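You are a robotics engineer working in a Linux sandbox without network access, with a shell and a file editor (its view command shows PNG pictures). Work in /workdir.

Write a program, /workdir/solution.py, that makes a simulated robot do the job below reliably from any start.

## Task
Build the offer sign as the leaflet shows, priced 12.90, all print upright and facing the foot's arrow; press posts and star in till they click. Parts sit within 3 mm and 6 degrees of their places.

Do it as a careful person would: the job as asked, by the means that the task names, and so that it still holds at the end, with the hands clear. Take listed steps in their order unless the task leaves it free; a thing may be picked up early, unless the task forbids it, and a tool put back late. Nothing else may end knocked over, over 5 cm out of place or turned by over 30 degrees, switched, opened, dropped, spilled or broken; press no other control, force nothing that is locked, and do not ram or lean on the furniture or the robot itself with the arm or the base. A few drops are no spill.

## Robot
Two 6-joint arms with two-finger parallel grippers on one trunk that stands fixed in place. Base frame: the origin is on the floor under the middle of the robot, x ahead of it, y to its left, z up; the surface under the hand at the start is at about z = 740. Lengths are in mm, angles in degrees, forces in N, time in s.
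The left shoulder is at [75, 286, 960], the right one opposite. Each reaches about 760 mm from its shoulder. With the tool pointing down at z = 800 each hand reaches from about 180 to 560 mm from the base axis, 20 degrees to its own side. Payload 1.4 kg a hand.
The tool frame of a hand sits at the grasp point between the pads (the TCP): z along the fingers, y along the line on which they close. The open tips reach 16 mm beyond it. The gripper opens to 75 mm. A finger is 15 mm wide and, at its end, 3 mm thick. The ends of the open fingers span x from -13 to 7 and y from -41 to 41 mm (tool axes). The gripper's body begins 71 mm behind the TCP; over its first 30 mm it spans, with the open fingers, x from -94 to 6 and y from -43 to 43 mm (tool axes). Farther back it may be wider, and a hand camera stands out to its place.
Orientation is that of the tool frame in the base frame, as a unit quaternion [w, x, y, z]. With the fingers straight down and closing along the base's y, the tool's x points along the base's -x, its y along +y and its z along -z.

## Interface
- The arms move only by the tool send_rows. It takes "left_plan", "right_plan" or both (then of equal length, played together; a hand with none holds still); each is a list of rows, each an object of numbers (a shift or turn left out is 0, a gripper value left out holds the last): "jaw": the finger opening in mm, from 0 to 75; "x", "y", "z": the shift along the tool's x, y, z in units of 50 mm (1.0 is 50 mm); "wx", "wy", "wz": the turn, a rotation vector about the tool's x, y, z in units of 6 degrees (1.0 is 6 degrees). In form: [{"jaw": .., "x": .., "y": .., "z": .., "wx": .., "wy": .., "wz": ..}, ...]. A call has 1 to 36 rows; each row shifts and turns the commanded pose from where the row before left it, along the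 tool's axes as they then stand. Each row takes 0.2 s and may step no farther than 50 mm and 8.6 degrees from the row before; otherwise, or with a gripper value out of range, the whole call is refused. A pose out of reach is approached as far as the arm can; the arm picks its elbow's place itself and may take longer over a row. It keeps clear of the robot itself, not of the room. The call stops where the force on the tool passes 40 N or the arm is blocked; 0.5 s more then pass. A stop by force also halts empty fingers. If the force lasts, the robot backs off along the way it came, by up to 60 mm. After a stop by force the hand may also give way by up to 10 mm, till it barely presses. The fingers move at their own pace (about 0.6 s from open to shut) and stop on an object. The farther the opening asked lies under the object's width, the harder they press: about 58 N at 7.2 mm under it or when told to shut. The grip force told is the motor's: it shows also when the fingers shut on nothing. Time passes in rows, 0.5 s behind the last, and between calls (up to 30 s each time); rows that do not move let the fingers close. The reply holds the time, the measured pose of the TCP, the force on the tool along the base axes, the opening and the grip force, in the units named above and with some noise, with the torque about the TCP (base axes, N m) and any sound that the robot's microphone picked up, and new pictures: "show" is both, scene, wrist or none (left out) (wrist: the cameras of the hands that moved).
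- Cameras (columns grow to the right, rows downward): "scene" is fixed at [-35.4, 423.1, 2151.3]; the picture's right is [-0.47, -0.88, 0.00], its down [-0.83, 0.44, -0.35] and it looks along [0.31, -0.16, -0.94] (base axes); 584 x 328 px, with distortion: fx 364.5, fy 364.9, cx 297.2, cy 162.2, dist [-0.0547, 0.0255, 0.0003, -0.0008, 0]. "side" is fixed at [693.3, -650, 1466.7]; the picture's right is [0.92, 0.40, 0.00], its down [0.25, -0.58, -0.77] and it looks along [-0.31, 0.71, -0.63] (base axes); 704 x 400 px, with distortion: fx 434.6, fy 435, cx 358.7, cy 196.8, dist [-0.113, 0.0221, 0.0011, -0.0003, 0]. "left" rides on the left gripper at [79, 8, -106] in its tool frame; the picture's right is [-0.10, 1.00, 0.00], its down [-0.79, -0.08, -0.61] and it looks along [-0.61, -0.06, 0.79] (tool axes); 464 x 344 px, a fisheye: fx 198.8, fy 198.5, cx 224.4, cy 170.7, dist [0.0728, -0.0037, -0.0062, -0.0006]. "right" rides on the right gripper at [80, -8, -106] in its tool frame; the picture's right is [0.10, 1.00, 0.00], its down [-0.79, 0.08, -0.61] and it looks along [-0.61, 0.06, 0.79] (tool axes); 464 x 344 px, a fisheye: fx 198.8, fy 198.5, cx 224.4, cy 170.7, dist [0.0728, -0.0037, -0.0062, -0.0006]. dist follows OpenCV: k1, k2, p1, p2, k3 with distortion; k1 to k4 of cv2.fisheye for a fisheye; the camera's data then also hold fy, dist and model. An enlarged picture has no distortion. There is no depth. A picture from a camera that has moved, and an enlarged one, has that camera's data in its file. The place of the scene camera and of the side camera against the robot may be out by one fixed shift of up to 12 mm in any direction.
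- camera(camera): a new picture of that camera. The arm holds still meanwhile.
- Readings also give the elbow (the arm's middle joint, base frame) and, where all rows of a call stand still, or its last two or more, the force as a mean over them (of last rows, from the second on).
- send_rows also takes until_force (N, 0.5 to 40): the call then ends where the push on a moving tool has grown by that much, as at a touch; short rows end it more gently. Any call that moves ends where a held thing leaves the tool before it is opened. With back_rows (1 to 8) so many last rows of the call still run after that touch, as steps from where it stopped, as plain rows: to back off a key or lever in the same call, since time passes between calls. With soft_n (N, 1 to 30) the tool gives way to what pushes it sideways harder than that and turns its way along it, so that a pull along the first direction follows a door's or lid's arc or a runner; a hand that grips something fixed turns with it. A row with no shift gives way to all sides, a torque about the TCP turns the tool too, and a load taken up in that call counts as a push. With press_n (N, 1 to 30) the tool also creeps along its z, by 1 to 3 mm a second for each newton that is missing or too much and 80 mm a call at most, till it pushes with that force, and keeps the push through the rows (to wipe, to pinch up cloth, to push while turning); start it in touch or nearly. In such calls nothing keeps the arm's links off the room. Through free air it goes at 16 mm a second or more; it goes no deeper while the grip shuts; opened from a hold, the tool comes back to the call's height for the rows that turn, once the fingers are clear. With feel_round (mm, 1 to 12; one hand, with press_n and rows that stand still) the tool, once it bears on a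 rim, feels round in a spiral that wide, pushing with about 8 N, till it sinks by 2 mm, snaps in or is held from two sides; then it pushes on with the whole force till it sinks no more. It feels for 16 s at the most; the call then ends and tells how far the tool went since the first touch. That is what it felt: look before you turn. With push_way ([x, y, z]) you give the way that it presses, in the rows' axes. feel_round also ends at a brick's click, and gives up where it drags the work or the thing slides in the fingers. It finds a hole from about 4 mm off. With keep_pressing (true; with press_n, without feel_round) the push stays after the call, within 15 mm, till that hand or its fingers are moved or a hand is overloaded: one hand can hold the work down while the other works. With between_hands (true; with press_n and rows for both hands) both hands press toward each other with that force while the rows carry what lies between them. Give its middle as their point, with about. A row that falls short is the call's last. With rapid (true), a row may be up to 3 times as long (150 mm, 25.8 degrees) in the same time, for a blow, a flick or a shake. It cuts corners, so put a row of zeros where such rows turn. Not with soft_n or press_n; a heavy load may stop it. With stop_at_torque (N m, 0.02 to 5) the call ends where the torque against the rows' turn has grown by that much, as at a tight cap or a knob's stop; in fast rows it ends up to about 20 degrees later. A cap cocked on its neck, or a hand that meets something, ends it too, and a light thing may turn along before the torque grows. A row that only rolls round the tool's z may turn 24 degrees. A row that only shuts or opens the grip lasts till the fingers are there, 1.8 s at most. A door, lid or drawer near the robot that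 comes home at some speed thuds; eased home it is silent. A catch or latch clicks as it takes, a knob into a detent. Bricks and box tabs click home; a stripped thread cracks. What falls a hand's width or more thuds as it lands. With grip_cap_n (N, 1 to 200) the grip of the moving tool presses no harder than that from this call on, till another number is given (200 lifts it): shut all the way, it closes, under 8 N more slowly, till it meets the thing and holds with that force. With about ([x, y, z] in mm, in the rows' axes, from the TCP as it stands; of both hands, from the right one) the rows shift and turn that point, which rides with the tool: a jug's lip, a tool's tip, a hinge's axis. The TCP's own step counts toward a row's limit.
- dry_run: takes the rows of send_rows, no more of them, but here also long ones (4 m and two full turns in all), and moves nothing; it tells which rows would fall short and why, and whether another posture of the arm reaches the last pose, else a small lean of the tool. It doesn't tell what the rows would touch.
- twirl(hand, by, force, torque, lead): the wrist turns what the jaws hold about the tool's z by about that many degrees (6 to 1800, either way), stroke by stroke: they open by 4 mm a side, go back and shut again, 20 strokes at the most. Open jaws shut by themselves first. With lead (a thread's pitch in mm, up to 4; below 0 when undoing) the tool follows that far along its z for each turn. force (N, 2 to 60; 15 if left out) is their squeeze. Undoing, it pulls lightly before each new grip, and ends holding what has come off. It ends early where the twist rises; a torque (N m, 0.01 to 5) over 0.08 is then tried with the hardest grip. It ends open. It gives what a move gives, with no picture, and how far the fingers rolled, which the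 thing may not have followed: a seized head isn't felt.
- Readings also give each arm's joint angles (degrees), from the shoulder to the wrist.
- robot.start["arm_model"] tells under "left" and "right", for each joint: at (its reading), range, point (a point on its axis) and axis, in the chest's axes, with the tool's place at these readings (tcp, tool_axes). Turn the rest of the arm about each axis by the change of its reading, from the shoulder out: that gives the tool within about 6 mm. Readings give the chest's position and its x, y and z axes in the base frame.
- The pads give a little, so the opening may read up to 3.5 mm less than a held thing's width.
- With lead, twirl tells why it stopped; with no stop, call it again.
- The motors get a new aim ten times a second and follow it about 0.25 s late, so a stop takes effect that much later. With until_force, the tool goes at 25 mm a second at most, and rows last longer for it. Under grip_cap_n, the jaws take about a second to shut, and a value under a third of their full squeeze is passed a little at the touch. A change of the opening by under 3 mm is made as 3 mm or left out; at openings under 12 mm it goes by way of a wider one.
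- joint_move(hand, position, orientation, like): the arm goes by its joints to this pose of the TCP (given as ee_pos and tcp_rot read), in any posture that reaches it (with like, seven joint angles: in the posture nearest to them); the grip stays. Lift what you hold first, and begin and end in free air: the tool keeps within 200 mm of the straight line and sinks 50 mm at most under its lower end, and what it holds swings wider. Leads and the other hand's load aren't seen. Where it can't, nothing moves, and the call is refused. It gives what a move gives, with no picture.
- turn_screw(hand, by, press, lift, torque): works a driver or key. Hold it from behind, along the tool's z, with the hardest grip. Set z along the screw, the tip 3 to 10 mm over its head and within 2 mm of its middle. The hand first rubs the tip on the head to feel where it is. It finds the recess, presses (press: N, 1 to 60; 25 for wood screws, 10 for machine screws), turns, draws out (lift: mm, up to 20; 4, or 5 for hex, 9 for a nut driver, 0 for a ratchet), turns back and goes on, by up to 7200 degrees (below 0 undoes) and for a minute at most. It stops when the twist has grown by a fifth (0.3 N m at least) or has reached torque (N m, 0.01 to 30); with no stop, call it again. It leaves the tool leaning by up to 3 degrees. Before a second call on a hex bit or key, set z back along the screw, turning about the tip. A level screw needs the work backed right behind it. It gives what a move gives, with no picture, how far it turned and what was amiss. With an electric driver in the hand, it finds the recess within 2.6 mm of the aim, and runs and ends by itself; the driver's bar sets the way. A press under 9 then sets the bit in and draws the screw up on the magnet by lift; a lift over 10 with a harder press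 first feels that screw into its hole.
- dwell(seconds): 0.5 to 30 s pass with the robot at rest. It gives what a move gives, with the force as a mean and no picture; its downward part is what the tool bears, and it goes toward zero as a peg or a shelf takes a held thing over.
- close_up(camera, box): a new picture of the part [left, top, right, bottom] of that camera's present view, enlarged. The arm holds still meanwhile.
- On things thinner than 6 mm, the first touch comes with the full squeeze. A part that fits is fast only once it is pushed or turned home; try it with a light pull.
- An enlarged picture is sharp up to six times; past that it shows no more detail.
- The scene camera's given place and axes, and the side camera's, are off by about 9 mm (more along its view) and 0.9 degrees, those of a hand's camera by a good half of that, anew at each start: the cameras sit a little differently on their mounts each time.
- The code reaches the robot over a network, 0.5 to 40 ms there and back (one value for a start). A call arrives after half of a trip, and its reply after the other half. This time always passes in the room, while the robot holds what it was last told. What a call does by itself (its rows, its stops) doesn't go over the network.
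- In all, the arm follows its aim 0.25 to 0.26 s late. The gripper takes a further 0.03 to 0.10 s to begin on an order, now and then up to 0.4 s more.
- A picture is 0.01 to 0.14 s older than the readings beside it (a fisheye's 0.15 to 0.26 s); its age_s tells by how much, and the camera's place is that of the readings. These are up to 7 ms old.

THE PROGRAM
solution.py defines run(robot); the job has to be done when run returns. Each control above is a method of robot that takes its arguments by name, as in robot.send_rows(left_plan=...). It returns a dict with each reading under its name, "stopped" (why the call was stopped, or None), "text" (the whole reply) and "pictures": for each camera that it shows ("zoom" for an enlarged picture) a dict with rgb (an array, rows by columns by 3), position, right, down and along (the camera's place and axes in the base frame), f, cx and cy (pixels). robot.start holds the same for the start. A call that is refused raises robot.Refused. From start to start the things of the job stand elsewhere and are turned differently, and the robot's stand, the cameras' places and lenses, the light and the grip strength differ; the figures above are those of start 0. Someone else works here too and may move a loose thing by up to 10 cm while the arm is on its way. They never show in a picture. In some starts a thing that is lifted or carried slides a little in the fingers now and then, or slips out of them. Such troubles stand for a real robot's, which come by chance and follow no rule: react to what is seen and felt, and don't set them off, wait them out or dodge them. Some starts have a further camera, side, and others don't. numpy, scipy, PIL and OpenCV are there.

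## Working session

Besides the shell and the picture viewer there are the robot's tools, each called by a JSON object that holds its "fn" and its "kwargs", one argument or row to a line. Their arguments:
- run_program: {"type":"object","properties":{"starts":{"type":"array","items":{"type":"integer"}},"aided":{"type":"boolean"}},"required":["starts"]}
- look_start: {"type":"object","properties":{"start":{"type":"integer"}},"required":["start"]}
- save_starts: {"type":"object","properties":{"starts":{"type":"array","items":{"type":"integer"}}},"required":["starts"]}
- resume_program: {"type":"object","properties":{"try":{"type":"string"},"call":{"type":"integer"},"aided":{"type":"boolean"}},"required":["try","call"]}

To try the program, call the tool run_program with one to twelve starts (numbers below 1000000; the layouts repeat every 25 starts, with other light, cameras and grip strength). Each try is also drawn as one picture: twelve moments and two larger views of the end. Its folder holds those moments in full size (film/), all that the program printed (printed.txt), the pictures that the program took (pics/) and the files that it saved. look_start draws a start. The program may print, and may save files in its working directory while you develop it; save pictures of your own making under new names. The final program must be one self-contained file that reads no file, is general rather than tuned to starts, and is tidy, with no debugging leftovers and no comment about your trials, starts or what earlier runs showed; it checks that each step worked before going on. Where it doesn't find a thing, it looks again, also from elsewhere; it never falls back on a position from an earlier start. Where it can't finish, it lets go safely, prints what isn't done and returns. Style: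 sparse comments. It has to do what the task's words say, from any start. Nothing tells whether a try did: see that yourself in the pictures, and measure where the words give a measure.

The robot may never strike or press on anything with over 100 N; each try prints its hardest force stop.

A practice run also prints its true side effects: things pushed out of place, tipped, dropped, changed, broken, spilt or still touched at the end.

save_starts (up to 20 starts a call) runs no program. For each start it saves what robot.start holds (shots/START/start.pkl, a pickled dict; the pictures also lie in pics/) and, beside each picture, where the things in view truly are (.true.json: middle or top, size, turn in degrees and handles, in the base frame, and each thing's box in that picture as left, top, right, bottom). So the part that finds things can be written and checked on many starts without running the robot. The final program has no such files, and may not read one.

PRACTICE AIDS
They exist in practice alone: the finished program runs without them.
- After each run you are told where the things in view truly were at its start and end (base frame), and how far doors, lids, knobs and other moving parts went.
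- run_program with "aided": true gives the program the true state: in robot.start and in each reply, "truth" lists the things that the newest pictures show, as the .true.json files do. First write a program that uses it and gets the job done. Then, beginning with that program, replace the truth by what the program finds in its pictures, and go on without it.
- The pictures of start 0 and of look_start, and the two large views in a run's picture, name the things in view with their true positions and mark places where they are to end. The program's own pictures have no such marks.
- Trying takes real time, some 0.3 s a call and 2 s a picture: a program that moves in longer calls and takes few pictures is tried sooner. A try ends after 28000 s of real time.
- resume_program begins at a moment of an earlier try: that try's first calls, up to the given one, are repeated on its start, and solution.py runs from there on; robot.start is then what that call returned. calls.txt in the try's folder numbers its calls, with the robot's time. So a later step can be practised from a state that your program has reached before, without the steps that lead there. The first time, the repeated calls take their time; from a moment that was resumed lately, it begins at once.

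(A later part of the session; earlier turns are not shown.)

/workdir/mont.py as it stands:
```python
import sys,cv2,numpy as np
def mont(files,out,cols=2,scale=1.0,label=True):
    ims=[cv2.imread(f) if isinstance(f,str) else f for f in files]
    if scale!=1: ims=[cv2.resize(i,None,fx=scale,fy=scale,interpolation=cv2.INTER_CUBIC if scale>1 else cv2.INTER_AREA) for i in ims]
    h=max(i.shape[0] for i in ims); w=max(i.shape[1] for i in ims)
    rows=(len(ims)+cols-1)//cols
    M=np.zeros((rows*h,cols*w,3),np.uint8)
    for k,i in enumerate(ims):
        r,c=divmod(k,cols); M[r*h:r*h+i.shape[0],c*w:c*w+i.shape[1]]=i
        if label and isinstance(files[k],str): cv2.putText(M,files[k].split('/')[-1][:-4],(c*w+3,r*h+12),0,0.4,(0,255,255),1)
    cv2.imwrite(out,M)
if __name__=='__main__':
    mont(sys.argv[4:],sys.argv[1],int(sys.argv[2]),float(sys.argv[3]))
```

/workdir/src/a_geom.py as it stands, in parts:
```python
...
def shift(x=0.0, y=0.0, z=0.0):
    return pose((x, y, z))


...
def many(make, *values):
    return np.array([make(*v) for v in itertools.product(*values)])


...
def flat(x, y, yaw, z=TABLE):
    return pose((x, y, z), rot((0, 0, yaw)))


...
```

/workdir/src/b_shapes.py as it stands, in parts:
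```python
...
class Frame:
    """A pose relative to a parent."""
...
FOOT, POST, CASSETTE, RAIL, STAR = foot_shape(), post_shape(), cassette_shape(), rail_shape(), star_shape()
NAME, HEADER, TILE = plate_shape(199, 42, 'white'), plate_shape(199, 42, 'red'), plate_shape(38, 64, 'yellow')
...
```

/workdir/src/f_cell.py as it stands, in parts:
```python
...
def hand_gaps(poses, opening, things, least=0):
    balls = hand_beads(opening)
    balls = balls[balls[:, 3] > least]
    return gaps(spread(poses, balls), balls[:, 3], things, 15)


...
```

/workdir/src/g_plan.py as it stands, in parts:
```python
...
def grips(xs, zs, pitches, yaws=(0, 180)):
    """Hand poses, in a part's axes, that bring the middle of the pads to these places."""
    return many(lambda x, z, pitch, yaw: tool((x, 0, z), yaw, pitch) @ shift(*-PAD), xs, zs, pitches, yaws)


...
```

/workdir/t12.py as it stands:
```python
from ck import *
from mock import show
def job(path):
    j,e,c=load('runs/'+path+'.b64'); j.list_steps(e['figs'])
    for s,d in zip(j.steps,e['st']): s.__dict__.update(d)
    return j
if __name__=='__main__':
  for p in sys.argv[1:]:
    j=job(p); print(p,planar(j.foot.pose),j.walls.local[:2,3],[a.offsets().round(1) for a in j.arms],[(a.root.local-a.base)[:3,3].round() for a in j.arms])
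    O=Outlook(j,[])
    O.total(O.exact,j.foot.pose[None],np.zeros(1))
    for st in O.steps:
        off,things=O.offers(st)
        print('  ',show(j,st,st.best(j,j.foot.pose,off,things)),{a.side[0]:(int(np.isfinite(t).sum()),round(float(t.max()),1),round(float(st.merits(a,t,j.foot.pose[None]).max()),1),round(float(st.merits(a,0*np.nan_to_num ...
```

```bash
cd /workdir && for r in runs/036*; do echo "--- $r"; grep -E '==|foot goal|TROUBLE|GAVE|DONE|seated \[' $r/log.txt | cut -c1-150 | head -34; done
```

```text
--- runs/036_start1
[45 94s] foot goal [382.5  67.5  80. ]
[97 191s] foot goal None
[97 191s] == post right m20 x0 z120 yaw90 p82 r0 s0 [1. 1.]
[144 285s] seated [-0.2  0.1 -0.1 -0.  -0.1 -0.1] [-0.2  0.1 -0.1 -0.  -0.1 -0.1]
[144 285s] == post left m24 x0 z145 yaw90 p15 r0 s0 [1. 1.]
[172 360s] seated [-0.1  0.1 -0.7 -0.3 -0.2 -0.4] [-0.1  0.1 -0.7 -0.3 -0.2 -0.4]
[172 360s] == post left m24 x0 z145 yaw90 p15 r0 s0 [1. 1.]
[202 404s] seated [-0.1  0.  -0.5 -0.1 -0.2 -0.4] [-0.1  0.  -0.5 -0.1 -0.2 -0.4]
[202 404s] TROUBLE the post does not go home
[216 431s] == post left m24 x0 z145 yaw90 p15 r0 s0 [1. 1.]
[242 474s] seated [-0.2 -0.  -0.  -0.1 -0.2 -0.4] [-0.2 -0.  -0.  -0.1 -0.2 -0.4]
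[242 474s] == post left m24 x0 z145 yaw90 p15 r0 s0 [1. 1.]
[269 517s] seated [-0.1 -0.  -0.2 -0.1 -0.2 -0.5] [-0.1 -0.  -0.2 -0.1 -0.2 -0.5]
[269 517s] == post left m24 x0 z145 yaw90 p15 r0 s0 [1. 1.]
[296 559s] seated [-0.1  0.1 -0.6 -0.1 -0.2 -0.4] [-0.1  0.1 -0.6 -0.1 -0.2 -0.4]
[296 559s] TROUBLE the post does not go home
[308 580s] == post left m24 x0 z145 yaw90 p15 r0 s0 [1. 1.]
[332 622s] seated [-0.1 -0.2 -0.1 -0.2 -0.1 -0.9] [-0.1 -0.2 -0.1 -0.2 -0.1 -0.9]
[332 622s] == post left m24 x0 z145 yaw90 p15 r0 s0 [1. 1.]
[356 662s] seated [-0.1  0.  -0.6 -0.1 -0.2 -0.3] [-0.1  0.  -0.6 -0.1 -0.2 -0.3]
[356 662s] == post left m24 x0 z145 yaw90 p15 r0 s0 [1. 1.]
[380 702s] seated [-0.2 -0.1 -0.4 -0.3 -0.2 -0.2] [-0.2 -0.1 -0.4 -0.3 -0.2 -0.2]
[380 702s] TROUBLE the post does not go home
[392 724s] == post left m24 x0 z145 yaw90 p15 r0 s0 [1. 1.]
[415 766s] seated [-0.1 -0.1 -0.1 -0.1 -0.2 -0.3] [-0.1 -0.1 -0.1 -0.1 -0.2 -0.3]
[415 766s] == post left m24 x0 z145 yaw90 p15 r0 s0 [1. 1.]
[442 807s] seated [-0.1 -0.1 -0.2 -0.1 -0.1 -0.9] [-0.1 -0.1 -0.2 -0.1 -0.1 -0.9]
[442 807s] == post left m24 x0 z145 yaw90 p15 r0 s0 [1. 1.]
[466 847s] seated [-0.1  0.  -0.6 -0.1 -0.1 -0.4] [-0.1  0.  -0.6 -0.1 -0.1 -0.4]
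[466 847s] TROUBLE the post does not go home
[478 869s] == post left m24 x0 z145 yaw90 p15 r0 s0 [1. 1.]
[506 913s] seated [-0.1 -0.1 -0.1 -0.1 -0.1 -0.7] [-0.1 -0.1 -0.1 -0.1 -0.1 -0.7]
[506 913s] == post left m24 x0 z145 yaw90 p15 r0 s0 [1. 1.]
[531 954s] seated [-0.  -0.  -0.7 -0.1 -0.1 -0.8] [-0.  -0.  -0.7 -0.1 -0.1 -0.8]
--- runs/036_start12
[45 93s] foot goal [365.  102.5 120. ]
[90 184s] TROUBLE the foot is not between the fingers
[103 205s] foot goal [365.  102.5 120. ]
[117 232s] TROUBLE the foot is not between the fingers
[130 251s] foot goal [365.  102.5 120. ]
[141 276s] TROUBLE the foot is not between the fingers
[154 296s] foot goal [365.  102.5 120. ]
[158 312s] TROUBLE the foot is not where it was
[169 330s] foot goal [365.  102.5 120. ]
[203 388s] foot goal [365.  102.5 120. ]
[232 446s] foot goal None
[232 446s] == post right m24 x0 z145 yaw90 p30 r0 s0 [ 1. -1.]
[286 533s] seated [ 0.1 -0.   0.8 -0.1  0.3  0.3] [ 0.1 -0.   0.8 -0.1  0.3  0.3]
[286 533s] == post left m25 x0 z145 yaw90 p0 r0 s0 [-1. -1.]
[309 580s] seated [ 0.  0. -0.  0.  0. -0.] [ 0.  0. -0.  0.  0. -0.]
[309 580s] == post right m24 x0 z145 yaw90 p30 r0 s0 [-1. -1.]
[359 660s] seated [ 0.1  0.4  1.3 -0.  -0.  -0.1] [ 0.1  0.4  1.3 -0.  -0.  -0.1]
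[359 660s] == post left m24 x0 z145 yaw-0 p15 r0 s0 [1. 1.]
[383 705s] seated [-0.  -0.  -0.  -0.1 -0.   0. ] [-0.  -0.  -0.  -0.1 -0.   0. ]
[383 705s] == name slat left m15 x40 z32 yaw180 p0 r0 s36 [1. 0.]
[415 768s] seated [ 0.  -0.2  0.9 -0.7 -0.   0.1] [ 0.  -0.2  0.9 -0.7 -0.   0.1]
[415 768s] == price cassette left m21 x30 z14 yaw180 p10 r0 s18 [1. 0.]
[452 839s] seated [-0.2 -1.   0.6  0.4  0.3 -0.1] [-0.2 -1.   0.6  0.4  0.3 -0.1]
[453 839s] == tile right m21 x7 z59 yaw-0 p12 r0 s0 [-1.  1.]
[503 917s] seated [-0.4 -0.7 -0.  -0.9 -0.4 -0.3] [-0.5  0.1 -1.  -1.1 -0.6 -0.3]
[503 917s] == tile right m13 x7 z58 yaw180 p12 r0 s0 [1. 1.]
[546 990s] seated [0.4 0.1 0.9 0.  0.2 0.2] [ 0.5  0.2 -0.2 -0.1  0.2 -0. ]
[546 990s] == tile right m23 x7 z58 yaw-0 p20 r0 s0 [1. 1.]
[596 1066s] seated [ 0.5  0.1 -0.3 -0.6  0.1  0.4] [ 0.6  0.5 -1.3 -0.7  0.1  0.1]
[596 1066s] == tile right m20 x0 z58 yaw180 p0 r0 s0 [-1.  1.]
[652 1146s] seated [-0.4  0.4  0.9  0.3  0.2 -0. ] [-0.3  0.6 -0.2  0.1  0.2 -0.3]
[652 1146s] == header slat left m28 x0 z32 yaw180 p10 r0 s0 [1. 0.]
[722 1256s] TROUBLE the header slat does not go in
[734 1280s] == header slat left m27 x0 z32 yaw180 p10 r0 s0 [1. 0.]
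--- runs/036_start3
[45 93s] foot goal [365.  85. -80.]
[66 147s] foot goal None
[66 147s] == post right m22 x0 z95 yaw90 p58 r0 s0 [1. 1.]
[119 241s] seated [ 0.   0.8  0.6 -0.1  0.  -0.1] [ 0.   0.8  0.6 -0.1  0.  -0.1]
[119 241s] == post left m24 x0 z145 yaw-0 p15 r0 s0 [1. 1.]
[147 300s] seated [-0.   0.  -0.  -0.1 -0.1 -0. ] [-0.   0.  -0.  -0.1 -0.1 -0. ]
[147 300s] == post right m20 x0 z70 yaw90 p70 r0 s0 [-1.  1.]
[163 335s] TROUBLE the right arm was stopped: stopped in row 31 (right hand): the held thing left the tool; the commanded pose is now the measured one
--- runs/036_start5
[46 92s] foot goal [330.   67.5 -10. ]
[73 159s] foot goal None
[73 159s] == post right m22 x0 z95 yaw90 p58 r0 s0 [-1.  1.]
[114 248s] seated [-0.2  0.3  0.8 -0.2  0.1  0.1] [-0.2  0.3  0.8 -0.2  0.1  0.1]
[114 248s] == post left m24 x0 z145 yaw-90 p15 r0 s0 [-1. -1.]
[134 316s] seated [-0.   0.  -0.  -0.1 -0.   0. ] [-0.   0.  -0.  -0.1 -0.   0. ]
[134 316s] == post right m22 x0 z120 yaw90 p45 r0 s0 [1. 1.]
[175 386s] seated [ 0.1  0.4  0.6 -0.1  0.3  0.4] [ 0.1  0.4  0.6 -0.1  0.3  0.4]
[175 386s] == post left m25 x0 z145 yaw-0 p0 r0 s0 [-1. -1.]
[197 428s] seated [ 0.   0.  -0.  -0.1  0.  -0. ] [ 0.   0.  -0.  -0.1  0.  -0. ]
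[197 428s] == name slat left m15 x-40 z32 yaw-0 p0 r0 s36 [-1.  0.]
[228 490s] seated [-0.   0.3  0.3  0.4  0.2  0. ] [-0.   0.3  0.3  0.4  0.2  0. ]
[228 490s] == price cassette left m17 x-25 z14 yaw-0 p15 r0 s24 [-1.  0.]
[263 559s] seated [ 0.3  0.3 -0.1 -0.  -0.2 -0.2] [ 0.3  0.3 -0.1 -0.  -0.2 -0.2]
[264 559s] == tile right m25 x7 z58 yaw-0 p0 r0 s0 [-1. -1.]
[310 628s] seated [-0.6 -0.3  0.4  0.2  0.  -0.2] [-1.4 -0.4  0.2 -0.  -0.2 -0.2]
[310 628s] == tile right m18 x-7 z58 yaw180 p25 r0 s0 [ 1. -1.]
[360 697s] seated [ 0.3 -0.3 -0.5  0.2 -0.   0.4] [-0.4 -0.2 -0.5 -0.2 -0.2  0.5]
[360 697s] == tile right m24 x7 z58 yaw-0 p0 r0 s0 [ 1. -1.]
[405 769s] seated [ 1.5 -0.2  1.   2.7  0.3 -0. ] [ 0.8 -0.1  0.7  2.3  0.1  0. ]
[405 769s] == tile right m20 x0 z58 yaw180 p12 r0 s0 [-1. -1.]
[452 837s] seated [ 0.7 -0.1  0.2 -0.   0.1 -0.3] [ 0.1 -0.1  0.  -0.4 -0.1 -0.2]
[452 837s] == header slat left m27 x0 z32 yaw-0 p20 r0 s0 [1. 0.]
[604 1001s] TROUBLE the header slat does not go in
[616 1023s] == header slat left m27 x0 z32 yaw-0 p20 r0 s0 [1. 0.]
[752 1156s] TROUBLE the header slat does not go in
[764 1178s] == header slat left m27 x0 z32 yaw-0 p20 r0 s0 [1. 0.]
[891 1304s] TROUBLE the header slat does not go in
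[903 1326s] == header slat left m27 x0 z32 yaw-0 p20 r0 s0 [1. 0.]
[997 1429s] TROUBLE the header slat does not go in
[1009 1451s] == header slat left m27 x0 z32 yaw-0 p20 r0 s0 [1. 0.]
[1127 1574s] TROUBLE the header slat does not go in
[1139 1596s] == header slat left m27 x0 z32 yaw-0 p20 r0 s0 [1. 0.]
[1275 1729s] TROUBLE the header slat does not go in
--- runs/036_start6
[46 90s] foot goal [435.  15. 110.]
[94 177s] foot goal None
[94 177s] == post right m22 x0 z95 yaw90 p58 r0 s0 [1. 1.]
[137 262s] seated [ 0.3  0.2  1.  -0.4 -0.  -0.1] [ 0.3  0.2  1.  -0.4 -0.  -0.1]
[137 262s] == post left m24 x0 z145 yaw90 p15 r0 s0 [-1. -1.]
[160 308s] seated [ 0. -0. -0. -0. -0.  0.] [ 0. -0. -0. -0. -0.  0.]
[160 308s] == post right m22 x0 z95 yaw90 p58 r0 s0 [1. 1.]
[200 376s] seated [ 0.1  0.5  0.1 -0.1  0.1 -0. ] [ 0.1  0.5  0.1 -0.1  0.1 -0. ]
[200 376s] == post right m24 x0 z145 yaw90 p15 r0 s0 [-1. -1.]
[226 426s] seated [-0. -0. -0.  0.  0. -0.] [-0. -0. -0.  0.  0. -0.]
[226 426s] foot goal None
[226 426s] TROUBLE no hand can bring the name slat to its seat
[239 455s] foot goal None
[239 455s] TROUBLE no hand can bring the name slat to its seat
[246 464s] foot goal None
[246 464s] TROUBLE no hand can bring the name slat to its seat
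[253 472s] foot goal None
[253 472s] TROUBLE no hand can bring the name slat to its seat
[260 481s] foot goal None
[260 481s] TROUBLE no hand can bring the name slat to its seat
[267 489s] foot goal None
[267 489s] TROUBLE no hand can bring the name slat to its seat
[267 489s] GAVE UP no hand can bring the name slat to its seat
--- runs/036_start9
[46 94s] foot goal [382.5  67.5  80. ]
[96 196s] foot goal None
[96 196s] == post right m22 x0 z95 yaw90 p58 r0 s0 [ 1. -1.]
[170 300s] seated [ 0.1  0.5  0.9 -0.  -0.1 -0.1] [ 0.1  0.5  0.9 -0.  -0.1 -0.1]
[170 300s] == post left m25 x0 z145 yaw-0 p0 r0 s0 [1. 1.]
[172 309s] TROUBLE the right arm was stopped: out of reach
[185 333s] == post left m25 x0 z145 yaw-0 p0 r0 s0 [1. 1.]
[213 394s] seated [ 0.   0.  -0.  -0.1 -0.   0. ] [ 0.   0.  -0.  -0.1 -0.   0. ]
[213 394s] == post right m22 x0 z95 yaw90 p70 r0 s0 [-1.  1.]
[255 472s] seated [ 0.   0.5  0.8 -0.  -0.1  0.1] [ 0.   0.5  0.8 -0.  -0.1  0.1]
[255 472s] == post left m24 x0 z145 yaw90 p15 r0 s0 [1. 1.]
[278 530s] seated [-0.   0.  -0.  -0.  -0.1  0. ] [-0.   0.  -0.  -0.  -0.1  0. ]
[278 530s] == name slat left m14 x-40 z32 yaw-0 p10 r0 s30 [1. 0.]
[328 613s] seated [-0.  -0.1  1.1 -0.7 -0.1  0.1] [-0.  -0.1  1.1 -0.7 -0.1  0.1]
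[328 613s] == price cassette left m17 x25 z14 yaw180 p15 r0 s24 [1. 0.]
[367 686s] seated [ 0.4 -0.6 -0.1  0.   0.1 -0.1] [ 0.4 -0.6 -0.1  0.   0.1 -0.1]
[368 686s] == tile right m24 x0 z58 yaw-0 p0 r0 s0 [-1.  1.]
[450 792s] seated [-0.3 -0.5  0.4  0.3 -0.  -0.2] [-1.  -0.3  0.1  0.1 -0.3  0.1]
[450 792s] foot goal None
[450 792s] TROUBLE no hand can bring the tile to its seat
[462 821s] foot goal None
[462 821s] TROUBLE no hand can bring the tile to its seat
[469 830s] foot goal None
[469 830s] TROUBLE no hand can bring the tile to its seat
[476 839s] foot goal None
[476 839s] TROUBLE no hand can bring the tile to its seat
[483 848s] foot goal None
[483 848s] TROUBLE no hand can bring the tile to its seat
[490 858s] foot goal None
[490 858s] TROUBLE no hand can bring the tile to its seat
[490 858s] GAVE UP no hand can bring the tile to its seat
```

```bash
cd /workdir && cat ck.py; ls runs/036_start9/*.b64 runs/036_start6/*.b64; python3 t12.py 036_start9/ck_0450_step5 036_start9/ck_0097_step0 2>&1 | tail -30; sed -n '/^\[368/,/^\[450/p' runs/036_start9/log.txt | cut -c1-170 | head -60
```

```text
from dev import *
import io,base64,zlib,types
def load(path):
    G={k:v for k,v in globals().items()}; G.update(robot=None,F0=FINGERS[0],F1=FINGERS[1])
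    class U(pickle.Unpickler):
        def persistent_load(s,k): return np.zeros([int(v) for v in k.split()[1:]]+[3],np.uint8) if k.startswith('rgb ') else G[k]
    return U(io.BytesIO(zlib.decompress(base64.b64decode(open(glob.glob(path)[-1]).read())))).load()
runs/036_start6/ck_0043_survey.b64
runs/036_start6/ck_0094_step0.b64
runs/036_start6/ck_0160_step1.b64
runs/036_start6/ck_0226_step2.b64
runs/036_start9/ck_0043_survey.b64
runs/036_start9/ck_0096_step0.b64
runs/036_start9/ck_0213_step1.b64
runs/036_start9/ck_0278_step2.b64
runs/036_start9/ck_0328_step3.b64
runs/036_start9/ck_0368_step4.b64
runs/036_start9/ck_0450_step5.b64
036_start9/ck_0450_step5 [379.06  64.47  80.99] [926. 706.] [array([ 0.5, -0.4,  0.3, -1.1,  1.7, -1.1]), array([-0.8, -0.4,  0.5,  2.3, -2.1, -0.1])] [array([-8.,  2.,  2.]), array([ 7., -2., -1.])]
   tile r m24 x-7 z58 y-0 p25 r0 s0 {'l': (0, -inf, -inf, 21.7), 'r': (13, 12.0, 18.5, 18.5)}
   tile r m26 x0 z59 y-0 p12 r0 s0 {'l': (0, -inf, -inf, 21.7), 'r': (20, 12.0, 20.6, 20.6)}
   tile r m25 x-7 z59 y-0 p12 r0 s0 {'l': (0, -inf, -inf, 20.9), 'r': (20, 12.0, 20.3, 20.3)}
   head l m24 x-40 z32 y180 p30 r0 s0 {'l': (62, 12.0, 19.2, 21.8), 'r': (0, -inf, -inf, 22.1)}
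   top  l m23 x0 z12 y-0 p-20 r0 s0 {'l': (37, 9.4, 18.2, 22.7), 'r': (0, -inf, -inf, 22.7)}
   star l m25 x0 z52 y-0 p-30 r0 s0 {'l': (44, 12.0, 19.5, 21.5), 'r': (0, -inf, -inf, 21.5)}
Traceback (most recent call last):
  File "/workdir/t12.py", line 9, in <module>
    j=job(p); print(p,planar(j.foot.pose),j.walls.local[:2,3],[a.offsets().round(1) for a in j.arms],[(a.root.local-a.base)[:3,3].round() for a in j.arms])
  File "/workdir/t12.py", line 4, in job
    j,e,c=load('runs/'+path+'.b64'); j.list_steps(e['figs'])
          ~~~~^^^^^^^^^^^^^^^^^^^^^
  File "/workdir/ck.py", line 7, in load
    return U(io.BytesIO(zlib.decompress(base64.b64decode(open(glob.glob(path)[-1]).read())))).load()
                                                              ~~~~~~~~~~~~~~~^^^^
IndexError: list index out of range
[368 686s] == tile right m24 x0 z58 yaw-0 p0 r0 s0 [-1.  1.]
[374 704s]   fit#85 near d3.6 tileb 87/87 tile 76/76 tile 69/69 tile 68/68 tile 56/45
[376 706s]   fit#86 close d3.5 tileb 92/92 tile 71/68
[377 708s] grasp miss [ 0.7  0.1  1.1  0.2 -0.1 -0.1]
[378 709s] shut 4.2 [ 1.2 -0.5  2.1  0.3  0.1 -0.2]
[380 713s] lifted 4.2
[381 713s]   fit#87 held d2.4 tileb 92/92 tile 78/78
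[381 713s]     guesses [27.5 21.3 -5.3 -0.6 19.1  0.9]
[381 713s] in hand [ 1.4  0.3  0.5  0.2  0.1 -0.1]
[387 729s]   fit#88 hover d5.5 foot 80/76 tile 52/52 post 84/84 pricc 69/47 names 68/68 tileb 78/78 tile 72/72 tile 46/46 postb 64/64
[387 729s]     guesses [-1.8 -9.6]
[387 729s] in hand [ 1.4  0.2  2.8  0.1 -0.3 -0.1]
[397 740s]   fit#90 mouth d3.9 foot 80/72 tile 68/65 post 79/74 pricc 69/51 names 70/70
[397 740s] hover 20 miss 0.4 seen [1.3 0.4 0.5] at [ -1.3  -2.5 -19.8] hand [ 1.3  0.2  2.6  0.2 -0.3 -0.1]
[406 747s]   fit#92 mouth d3.7 foot 76/54 tile 69/69 post 69/68 pricc 47/39 names 54/54
[406 747s] hover 6 miss 2.6 seen [0.5 0.1 0.2] at [-0.1 -1.5 -4. ] hand [ 1.2  0.2  2.5  0.2 -0.3 -0.2]
[415 753s]   fit#94 mouth d4.2 foot 75/58 tile 68/67 post 62/56 pricc 50/48 names 44/44
[415 753s] hover 6 miss 1.2 seen [ 0.5 -0.5  0.3] at [-2.6 -2.4 -7. ] hand [ 1.2  0.2  2.5  0.2 -0.3 -0.2]
[416 756s]   guide -3 1 1 0 0 0 1.5 [-6.8 -4.2 -0.9] [-12.3  -4.    0.1]
[421 760s]   fit#96 hover d3.4 foot 82/72 tile 61/60 post 76/72 pricc 65/42 names 73/73 tileb 75/75 tile 19/19
[421 760s]     guesses [12.6  7.2 -8.1 -7.4]
[421 760s] in hand [ 1.2  0.   1.9  0.1 -0.3 -0.3]
[431 770s]   fit#98 mouth d2.6 foot 80/61 tile 69/67 post 82/79 pricc 68/41 names 70/70
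[431 770s] hover 20 miss 2.2 seen [ 1.1 -0.6  0.2] at [ -2.7  -3.5 -22.7] hand [ 1.2 -0.   2.   0.  -0.3 -0.3]
[440 776s]   fit#100 mouth d2.2 foot 68/42 tile 70/69 post 67/65 pricc 52/52 names 37/37
[440 776s] hover 6 miss 0.6 seen [0.  0.4 0.7] at [-3.  -2.4 -5.2] hand [ 1.3 -0.   1.8  0.  -0.3 -0.3]
[441 779s]   guide -3 1 1 0 0 0 1.5 [-5.6 -4.3 -0.1] [-12.4  -3.4   0.2]
[442 782s]   guide -6 0 1 0 1 1 2 [-0.3  1.   3.2] [-11.6  -3.2  -0.4]
[443 784s]   guide -7 0 0 0 0.8 0.8 2.5 [ 1.3  1.2 11.9] [1.  0.5 0. ]
[444 786s]   guide -14 0 0 0 0 0 3 [-1.5  0.4 13. ] [ 0.  -0.2 -0. ]
[450 792s]   fit#102 seated d3.8 foot 61/61 tile 68/68 post 68/40 pricc 46/27
```

```bash
cd /workdir && python3 t12.py 036_start6/ck_0226_step2 036_start6/ck_0094_step0 2>&1 | tail -30; cat plot.py | head -30
```

```text
036_start6/ck_0226_step2 [436.9   12.25 110.06] [1030.  560.] [array([ 0.4, -0.8,  1.2, -0.2,  2.2,  4.3]), array([-0.2, -0.7,  0.5,  1.3,  1. , -2.3])] [array([ 4., -4.,  3.]), array([ 3., -0., -1.])]
   name s NONE {'l': (4, 12.0, -inf, -inf), 'r': (0, -inf, -inf, -inf)}
   pric l m19 x30 z14 y180 p15 r0 s24 {'l': (70, 10.1, 14.1, 16.5), 'r': (0, -inf, -inf, -inf)}
   tile r m22 x7 z59 y-0 p12 r0 s0 {'l': (0, -inf, -inf, 18.5), 'r': (14, 12.0, 17.0, 17.0)}
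   tile r m23 x-7 z58 y180 p-25 r0 s0 {'l': (0, -inf, -inf, 19.2), 'r': (13, 12.0, 18.0, 18.5)}
   tile r m25 x0 z58 y-0 p20 r0 s0 {'l': (0, -inf, -inf, 21.7), 'r': (20, 12.0, 19.6, 19.6)}
   tile r m22 x7 z58 y180 p-12 r0 s0 {'l': (0, -inf, -inf, 20.6), 'r': (20, 12.0, 17.4, 17.4)}
   head l m18 x-40 z32 y180 p30 r6 s0 {'l': (62, 4.9, 13.0, 22.1), 'r': (0, -inf, -inf, 13.2)}
   top  l m23 x0 z12 y180 p30 r0 s0 {'l': (8, 9.0, 18.5, 22.7), 'r': (0, -inf, -inf, 17.2)}
   star l m27 x0 z52 y180 p30 r0 s0 {'l': (46, 12.0, 21.5, 21.5), 'r': (1, -18.2, -inf, 17.5)}
036_start6/ck_0094_step0 [436.48  11.89 110.31] [1030.  560.] [array([ 0.4, -0.9,  1.8, -0.4,  2. ,  4. ]), array([-0.3, -0.2, -0.1,  1.5,  1. , -2.6])] [array([ 6., -4.,  4.]), array([3., 1., 0.])]
   post r m22 x0 z95 y90 p58 r0 s0 {'l': (0, -inf, -inf, 19.8), 'r': (15, 10.0, 17.8, 19.8)}
   post r m22 x0 z95 y90 p58 r0 s0 {'l': (0, -inf, -inf, 19.8), 'r': (13, 10.0, 17.4, 19.8)}
   name s NONE {'l': (4, 12.0, -inf, -inf), 'r': (0, -inf, -inf, -inf)}
   pric l m19 x30 z14 y180 p15 r0 s24 {'l': (70, 10.1, 14.2, 16.6), 'r': (0, -inf, -inf, -inf)}
   tile r m22 x7 z59 y-0 p12 r0 s0 {'l': (0, -inf, -inf, 18.5), 'r': (14, 12.0, 17.5, 17.5)}
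   tile r m23 x-7 z58 y180 p-25 r0 s0 {'l': (0, -inf, -inf, 19.2), 'r': (13, 12.0, 18.1, 18.5)}
   tile r m25 x0 z59 y-0 p12 r0 s0 {'l': (0, -inf, -inf, 21.7), 'r': (20, 12.0, 19.7, 19.7)}
   tile r m23 x-7 z59 y-0 p12 r0 s0 {'l': (0, -inf, -inf, 20.6), 'r': (20, 12.0, 17.9, 17.9)}
   head l m20 x-40 z32 y180 p30 r6 s0 {'l': (62, 6.5, 14.6, 22.1), 'r': (0, -inf, -inf, 13.3)}
   top  l m23 x0 z12 y180 p30 r0 s0 {'l': (9, 9.0, 18.5, 22.7), 'r': (0, -inf, -inf, 17.2)}
   star l m27 x0 z52 y180 p30 r0 s0 {'l': (46, 12.0, 21.5, 21.5), 'r': (1, -13.7, -inf, 17.6)}
import pickle,numpy as np,cv2
def plot(series,w=260,h=200,rng=None):
    im=np.full((h,w,3),255,np.uint8); allv=np.concatenate(series); lo,hi=rng or (allv.min()-.05,allv.max()+.05)
    for g in np.arange(np.ceil(lo*2)/2,hi,.5): y=int((hi-g)/(hi-lo)*h); cv2.line(im,(0,y),(w,y),(220,220,220) if g else (120,120,120))
    for s,c in zip(series,[(0,0,255),(255,0,0),(0,150,0)]):
        P=np.c_[np.linspace(3,w-3,len(s)),(hi-s)/(hi-lo)*h].astype(np.int32); cv2.polylines(im,[P],False,c,1,cv2.LINE_AA)
        for p in P: cv2.circle(im,tuple(p.tolist()),1,c,-1)
    cv2.rectangle(im,(0,0),(w-1,h-1),(0,0,0)); return im
```

```bash
cd /workdir && cat > t13.py <<'E'
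from dev import *
built=[Frame('foot',flat(0,0,0),FOOT)]+[Frame('post',flat(0,0,0)@shift(x,0,12),POST) for x in (-106,106)]
for name,Z,shape,zg,w in (('name',34,NAME,32,5),('cas',76,CASSETTE,14,18)):
  print(name,'rows: pitch; cols x'); xs=range(-80,81,10); print('    ',*['%4d'%x for x in xs])
  for p in range(-50,51,10):
    out=[]
    for x in xs:
        g=grips([x],[zg],[p],[0])[0]; H=np.arange(0,197-Z+1,3)
        own=hand_gaps(flat(0,0,0,1040)@g,w+12,[Frame('p',flat(0,0,0,1040),shape)],12.5)
        L=many(lambda z: flat(0,0,0)@shift(z=Z+z)@g,H); d=np.minimum(hand_gaps(L,w+12,built),hand_gaps(L,w,built))
        f=np.flatnonzero(np.r_[True,d<4])[-1]
        out.append('%4d'%H[min(f,len(H)-1)] if own>=2 else '   -')
    print('%4d'%p,*out)
E
python3 t13.py
```

```text
name rows: pitch; cols x
      -80  -70  -60  -50  -40  -30  -20  -10    0   10   20   30   40   50   60   70   80
 -50    -    -    -    -    -    -    -    -    -    -    -  162  162  156  156  156  156
 -40    -    -    -    -    -    -    -    -    -    -  153  150  147  147  147  150  153
 -30   15   12   75   93  108  117  129  135  141  141  138  135  135  138  138  144  147
 -20   18   21   21   18   72   90  105  114  123  126  123  123  123  126  129  138  144
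 -10   24   24   24   30   30   33   72   90  102  108  108  108  114  114  123  132  138
   0   57   30   30   30   36   42   45   45   78   87   93   93   96  105  114  123  135
  10  111   66   36   39   42   42   54   60   63   60   72   81   84   87  102  117  135
  20  123   93   72   60   48   51   54   63   75   81   81   81   78   78   81  105  132
  30  126  111   90   84   72   60   66   69   84   96  105  105  105  102   93   87  123
  40  132  120  105   96   93   81   69   78   87  111  123  129  132  132  126  117  102
  50  135  126  117  108  108  105   93   84   99  126  141    -    -    -    -    -    -
cas rows: pitch; cols x
      -80  -70  -60  -50  -40  -30  -20  -10    0   10   20   30   40   50   60   70   80
 -50    -    -    -    -    -    -    -    -    -    -    -    -    -    -  120  120  120
 -40    -    -    -    -    -    -    -    -    -    -    -    -    -    -    -  117  117
 -30    0    0    -    -    -    -    -    -    -    -    -    -    -    -    -    -  114
 -20    0    0    0    0    -    -    -    -    -    -    -    -    -    -    -    -  114
 -10    0    0    0    6    6    9    -    -    -    -    -    -    -    -    -    -    -
   0   33    6    6    6   12   18   21   21   42   57   57   60   66   66   81   99  111
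  10   54   42   12   15   18   18   30   36   39   36   42   45   48   57   72   87  108
  20    -    -    -   36   24   27   30   39   51   57   57   57   54   42   51   69  105
  30  102    -    -    -    -   36   42   45   60   72    -    -    -    -    -    -   96
  40  105    -    -    -    -    -    -   54   63   87   99    -    -    -    -    -    -
  50  108   99    -    -    -    -    -    -   75  102  117    -    -    -    -    -    -
```

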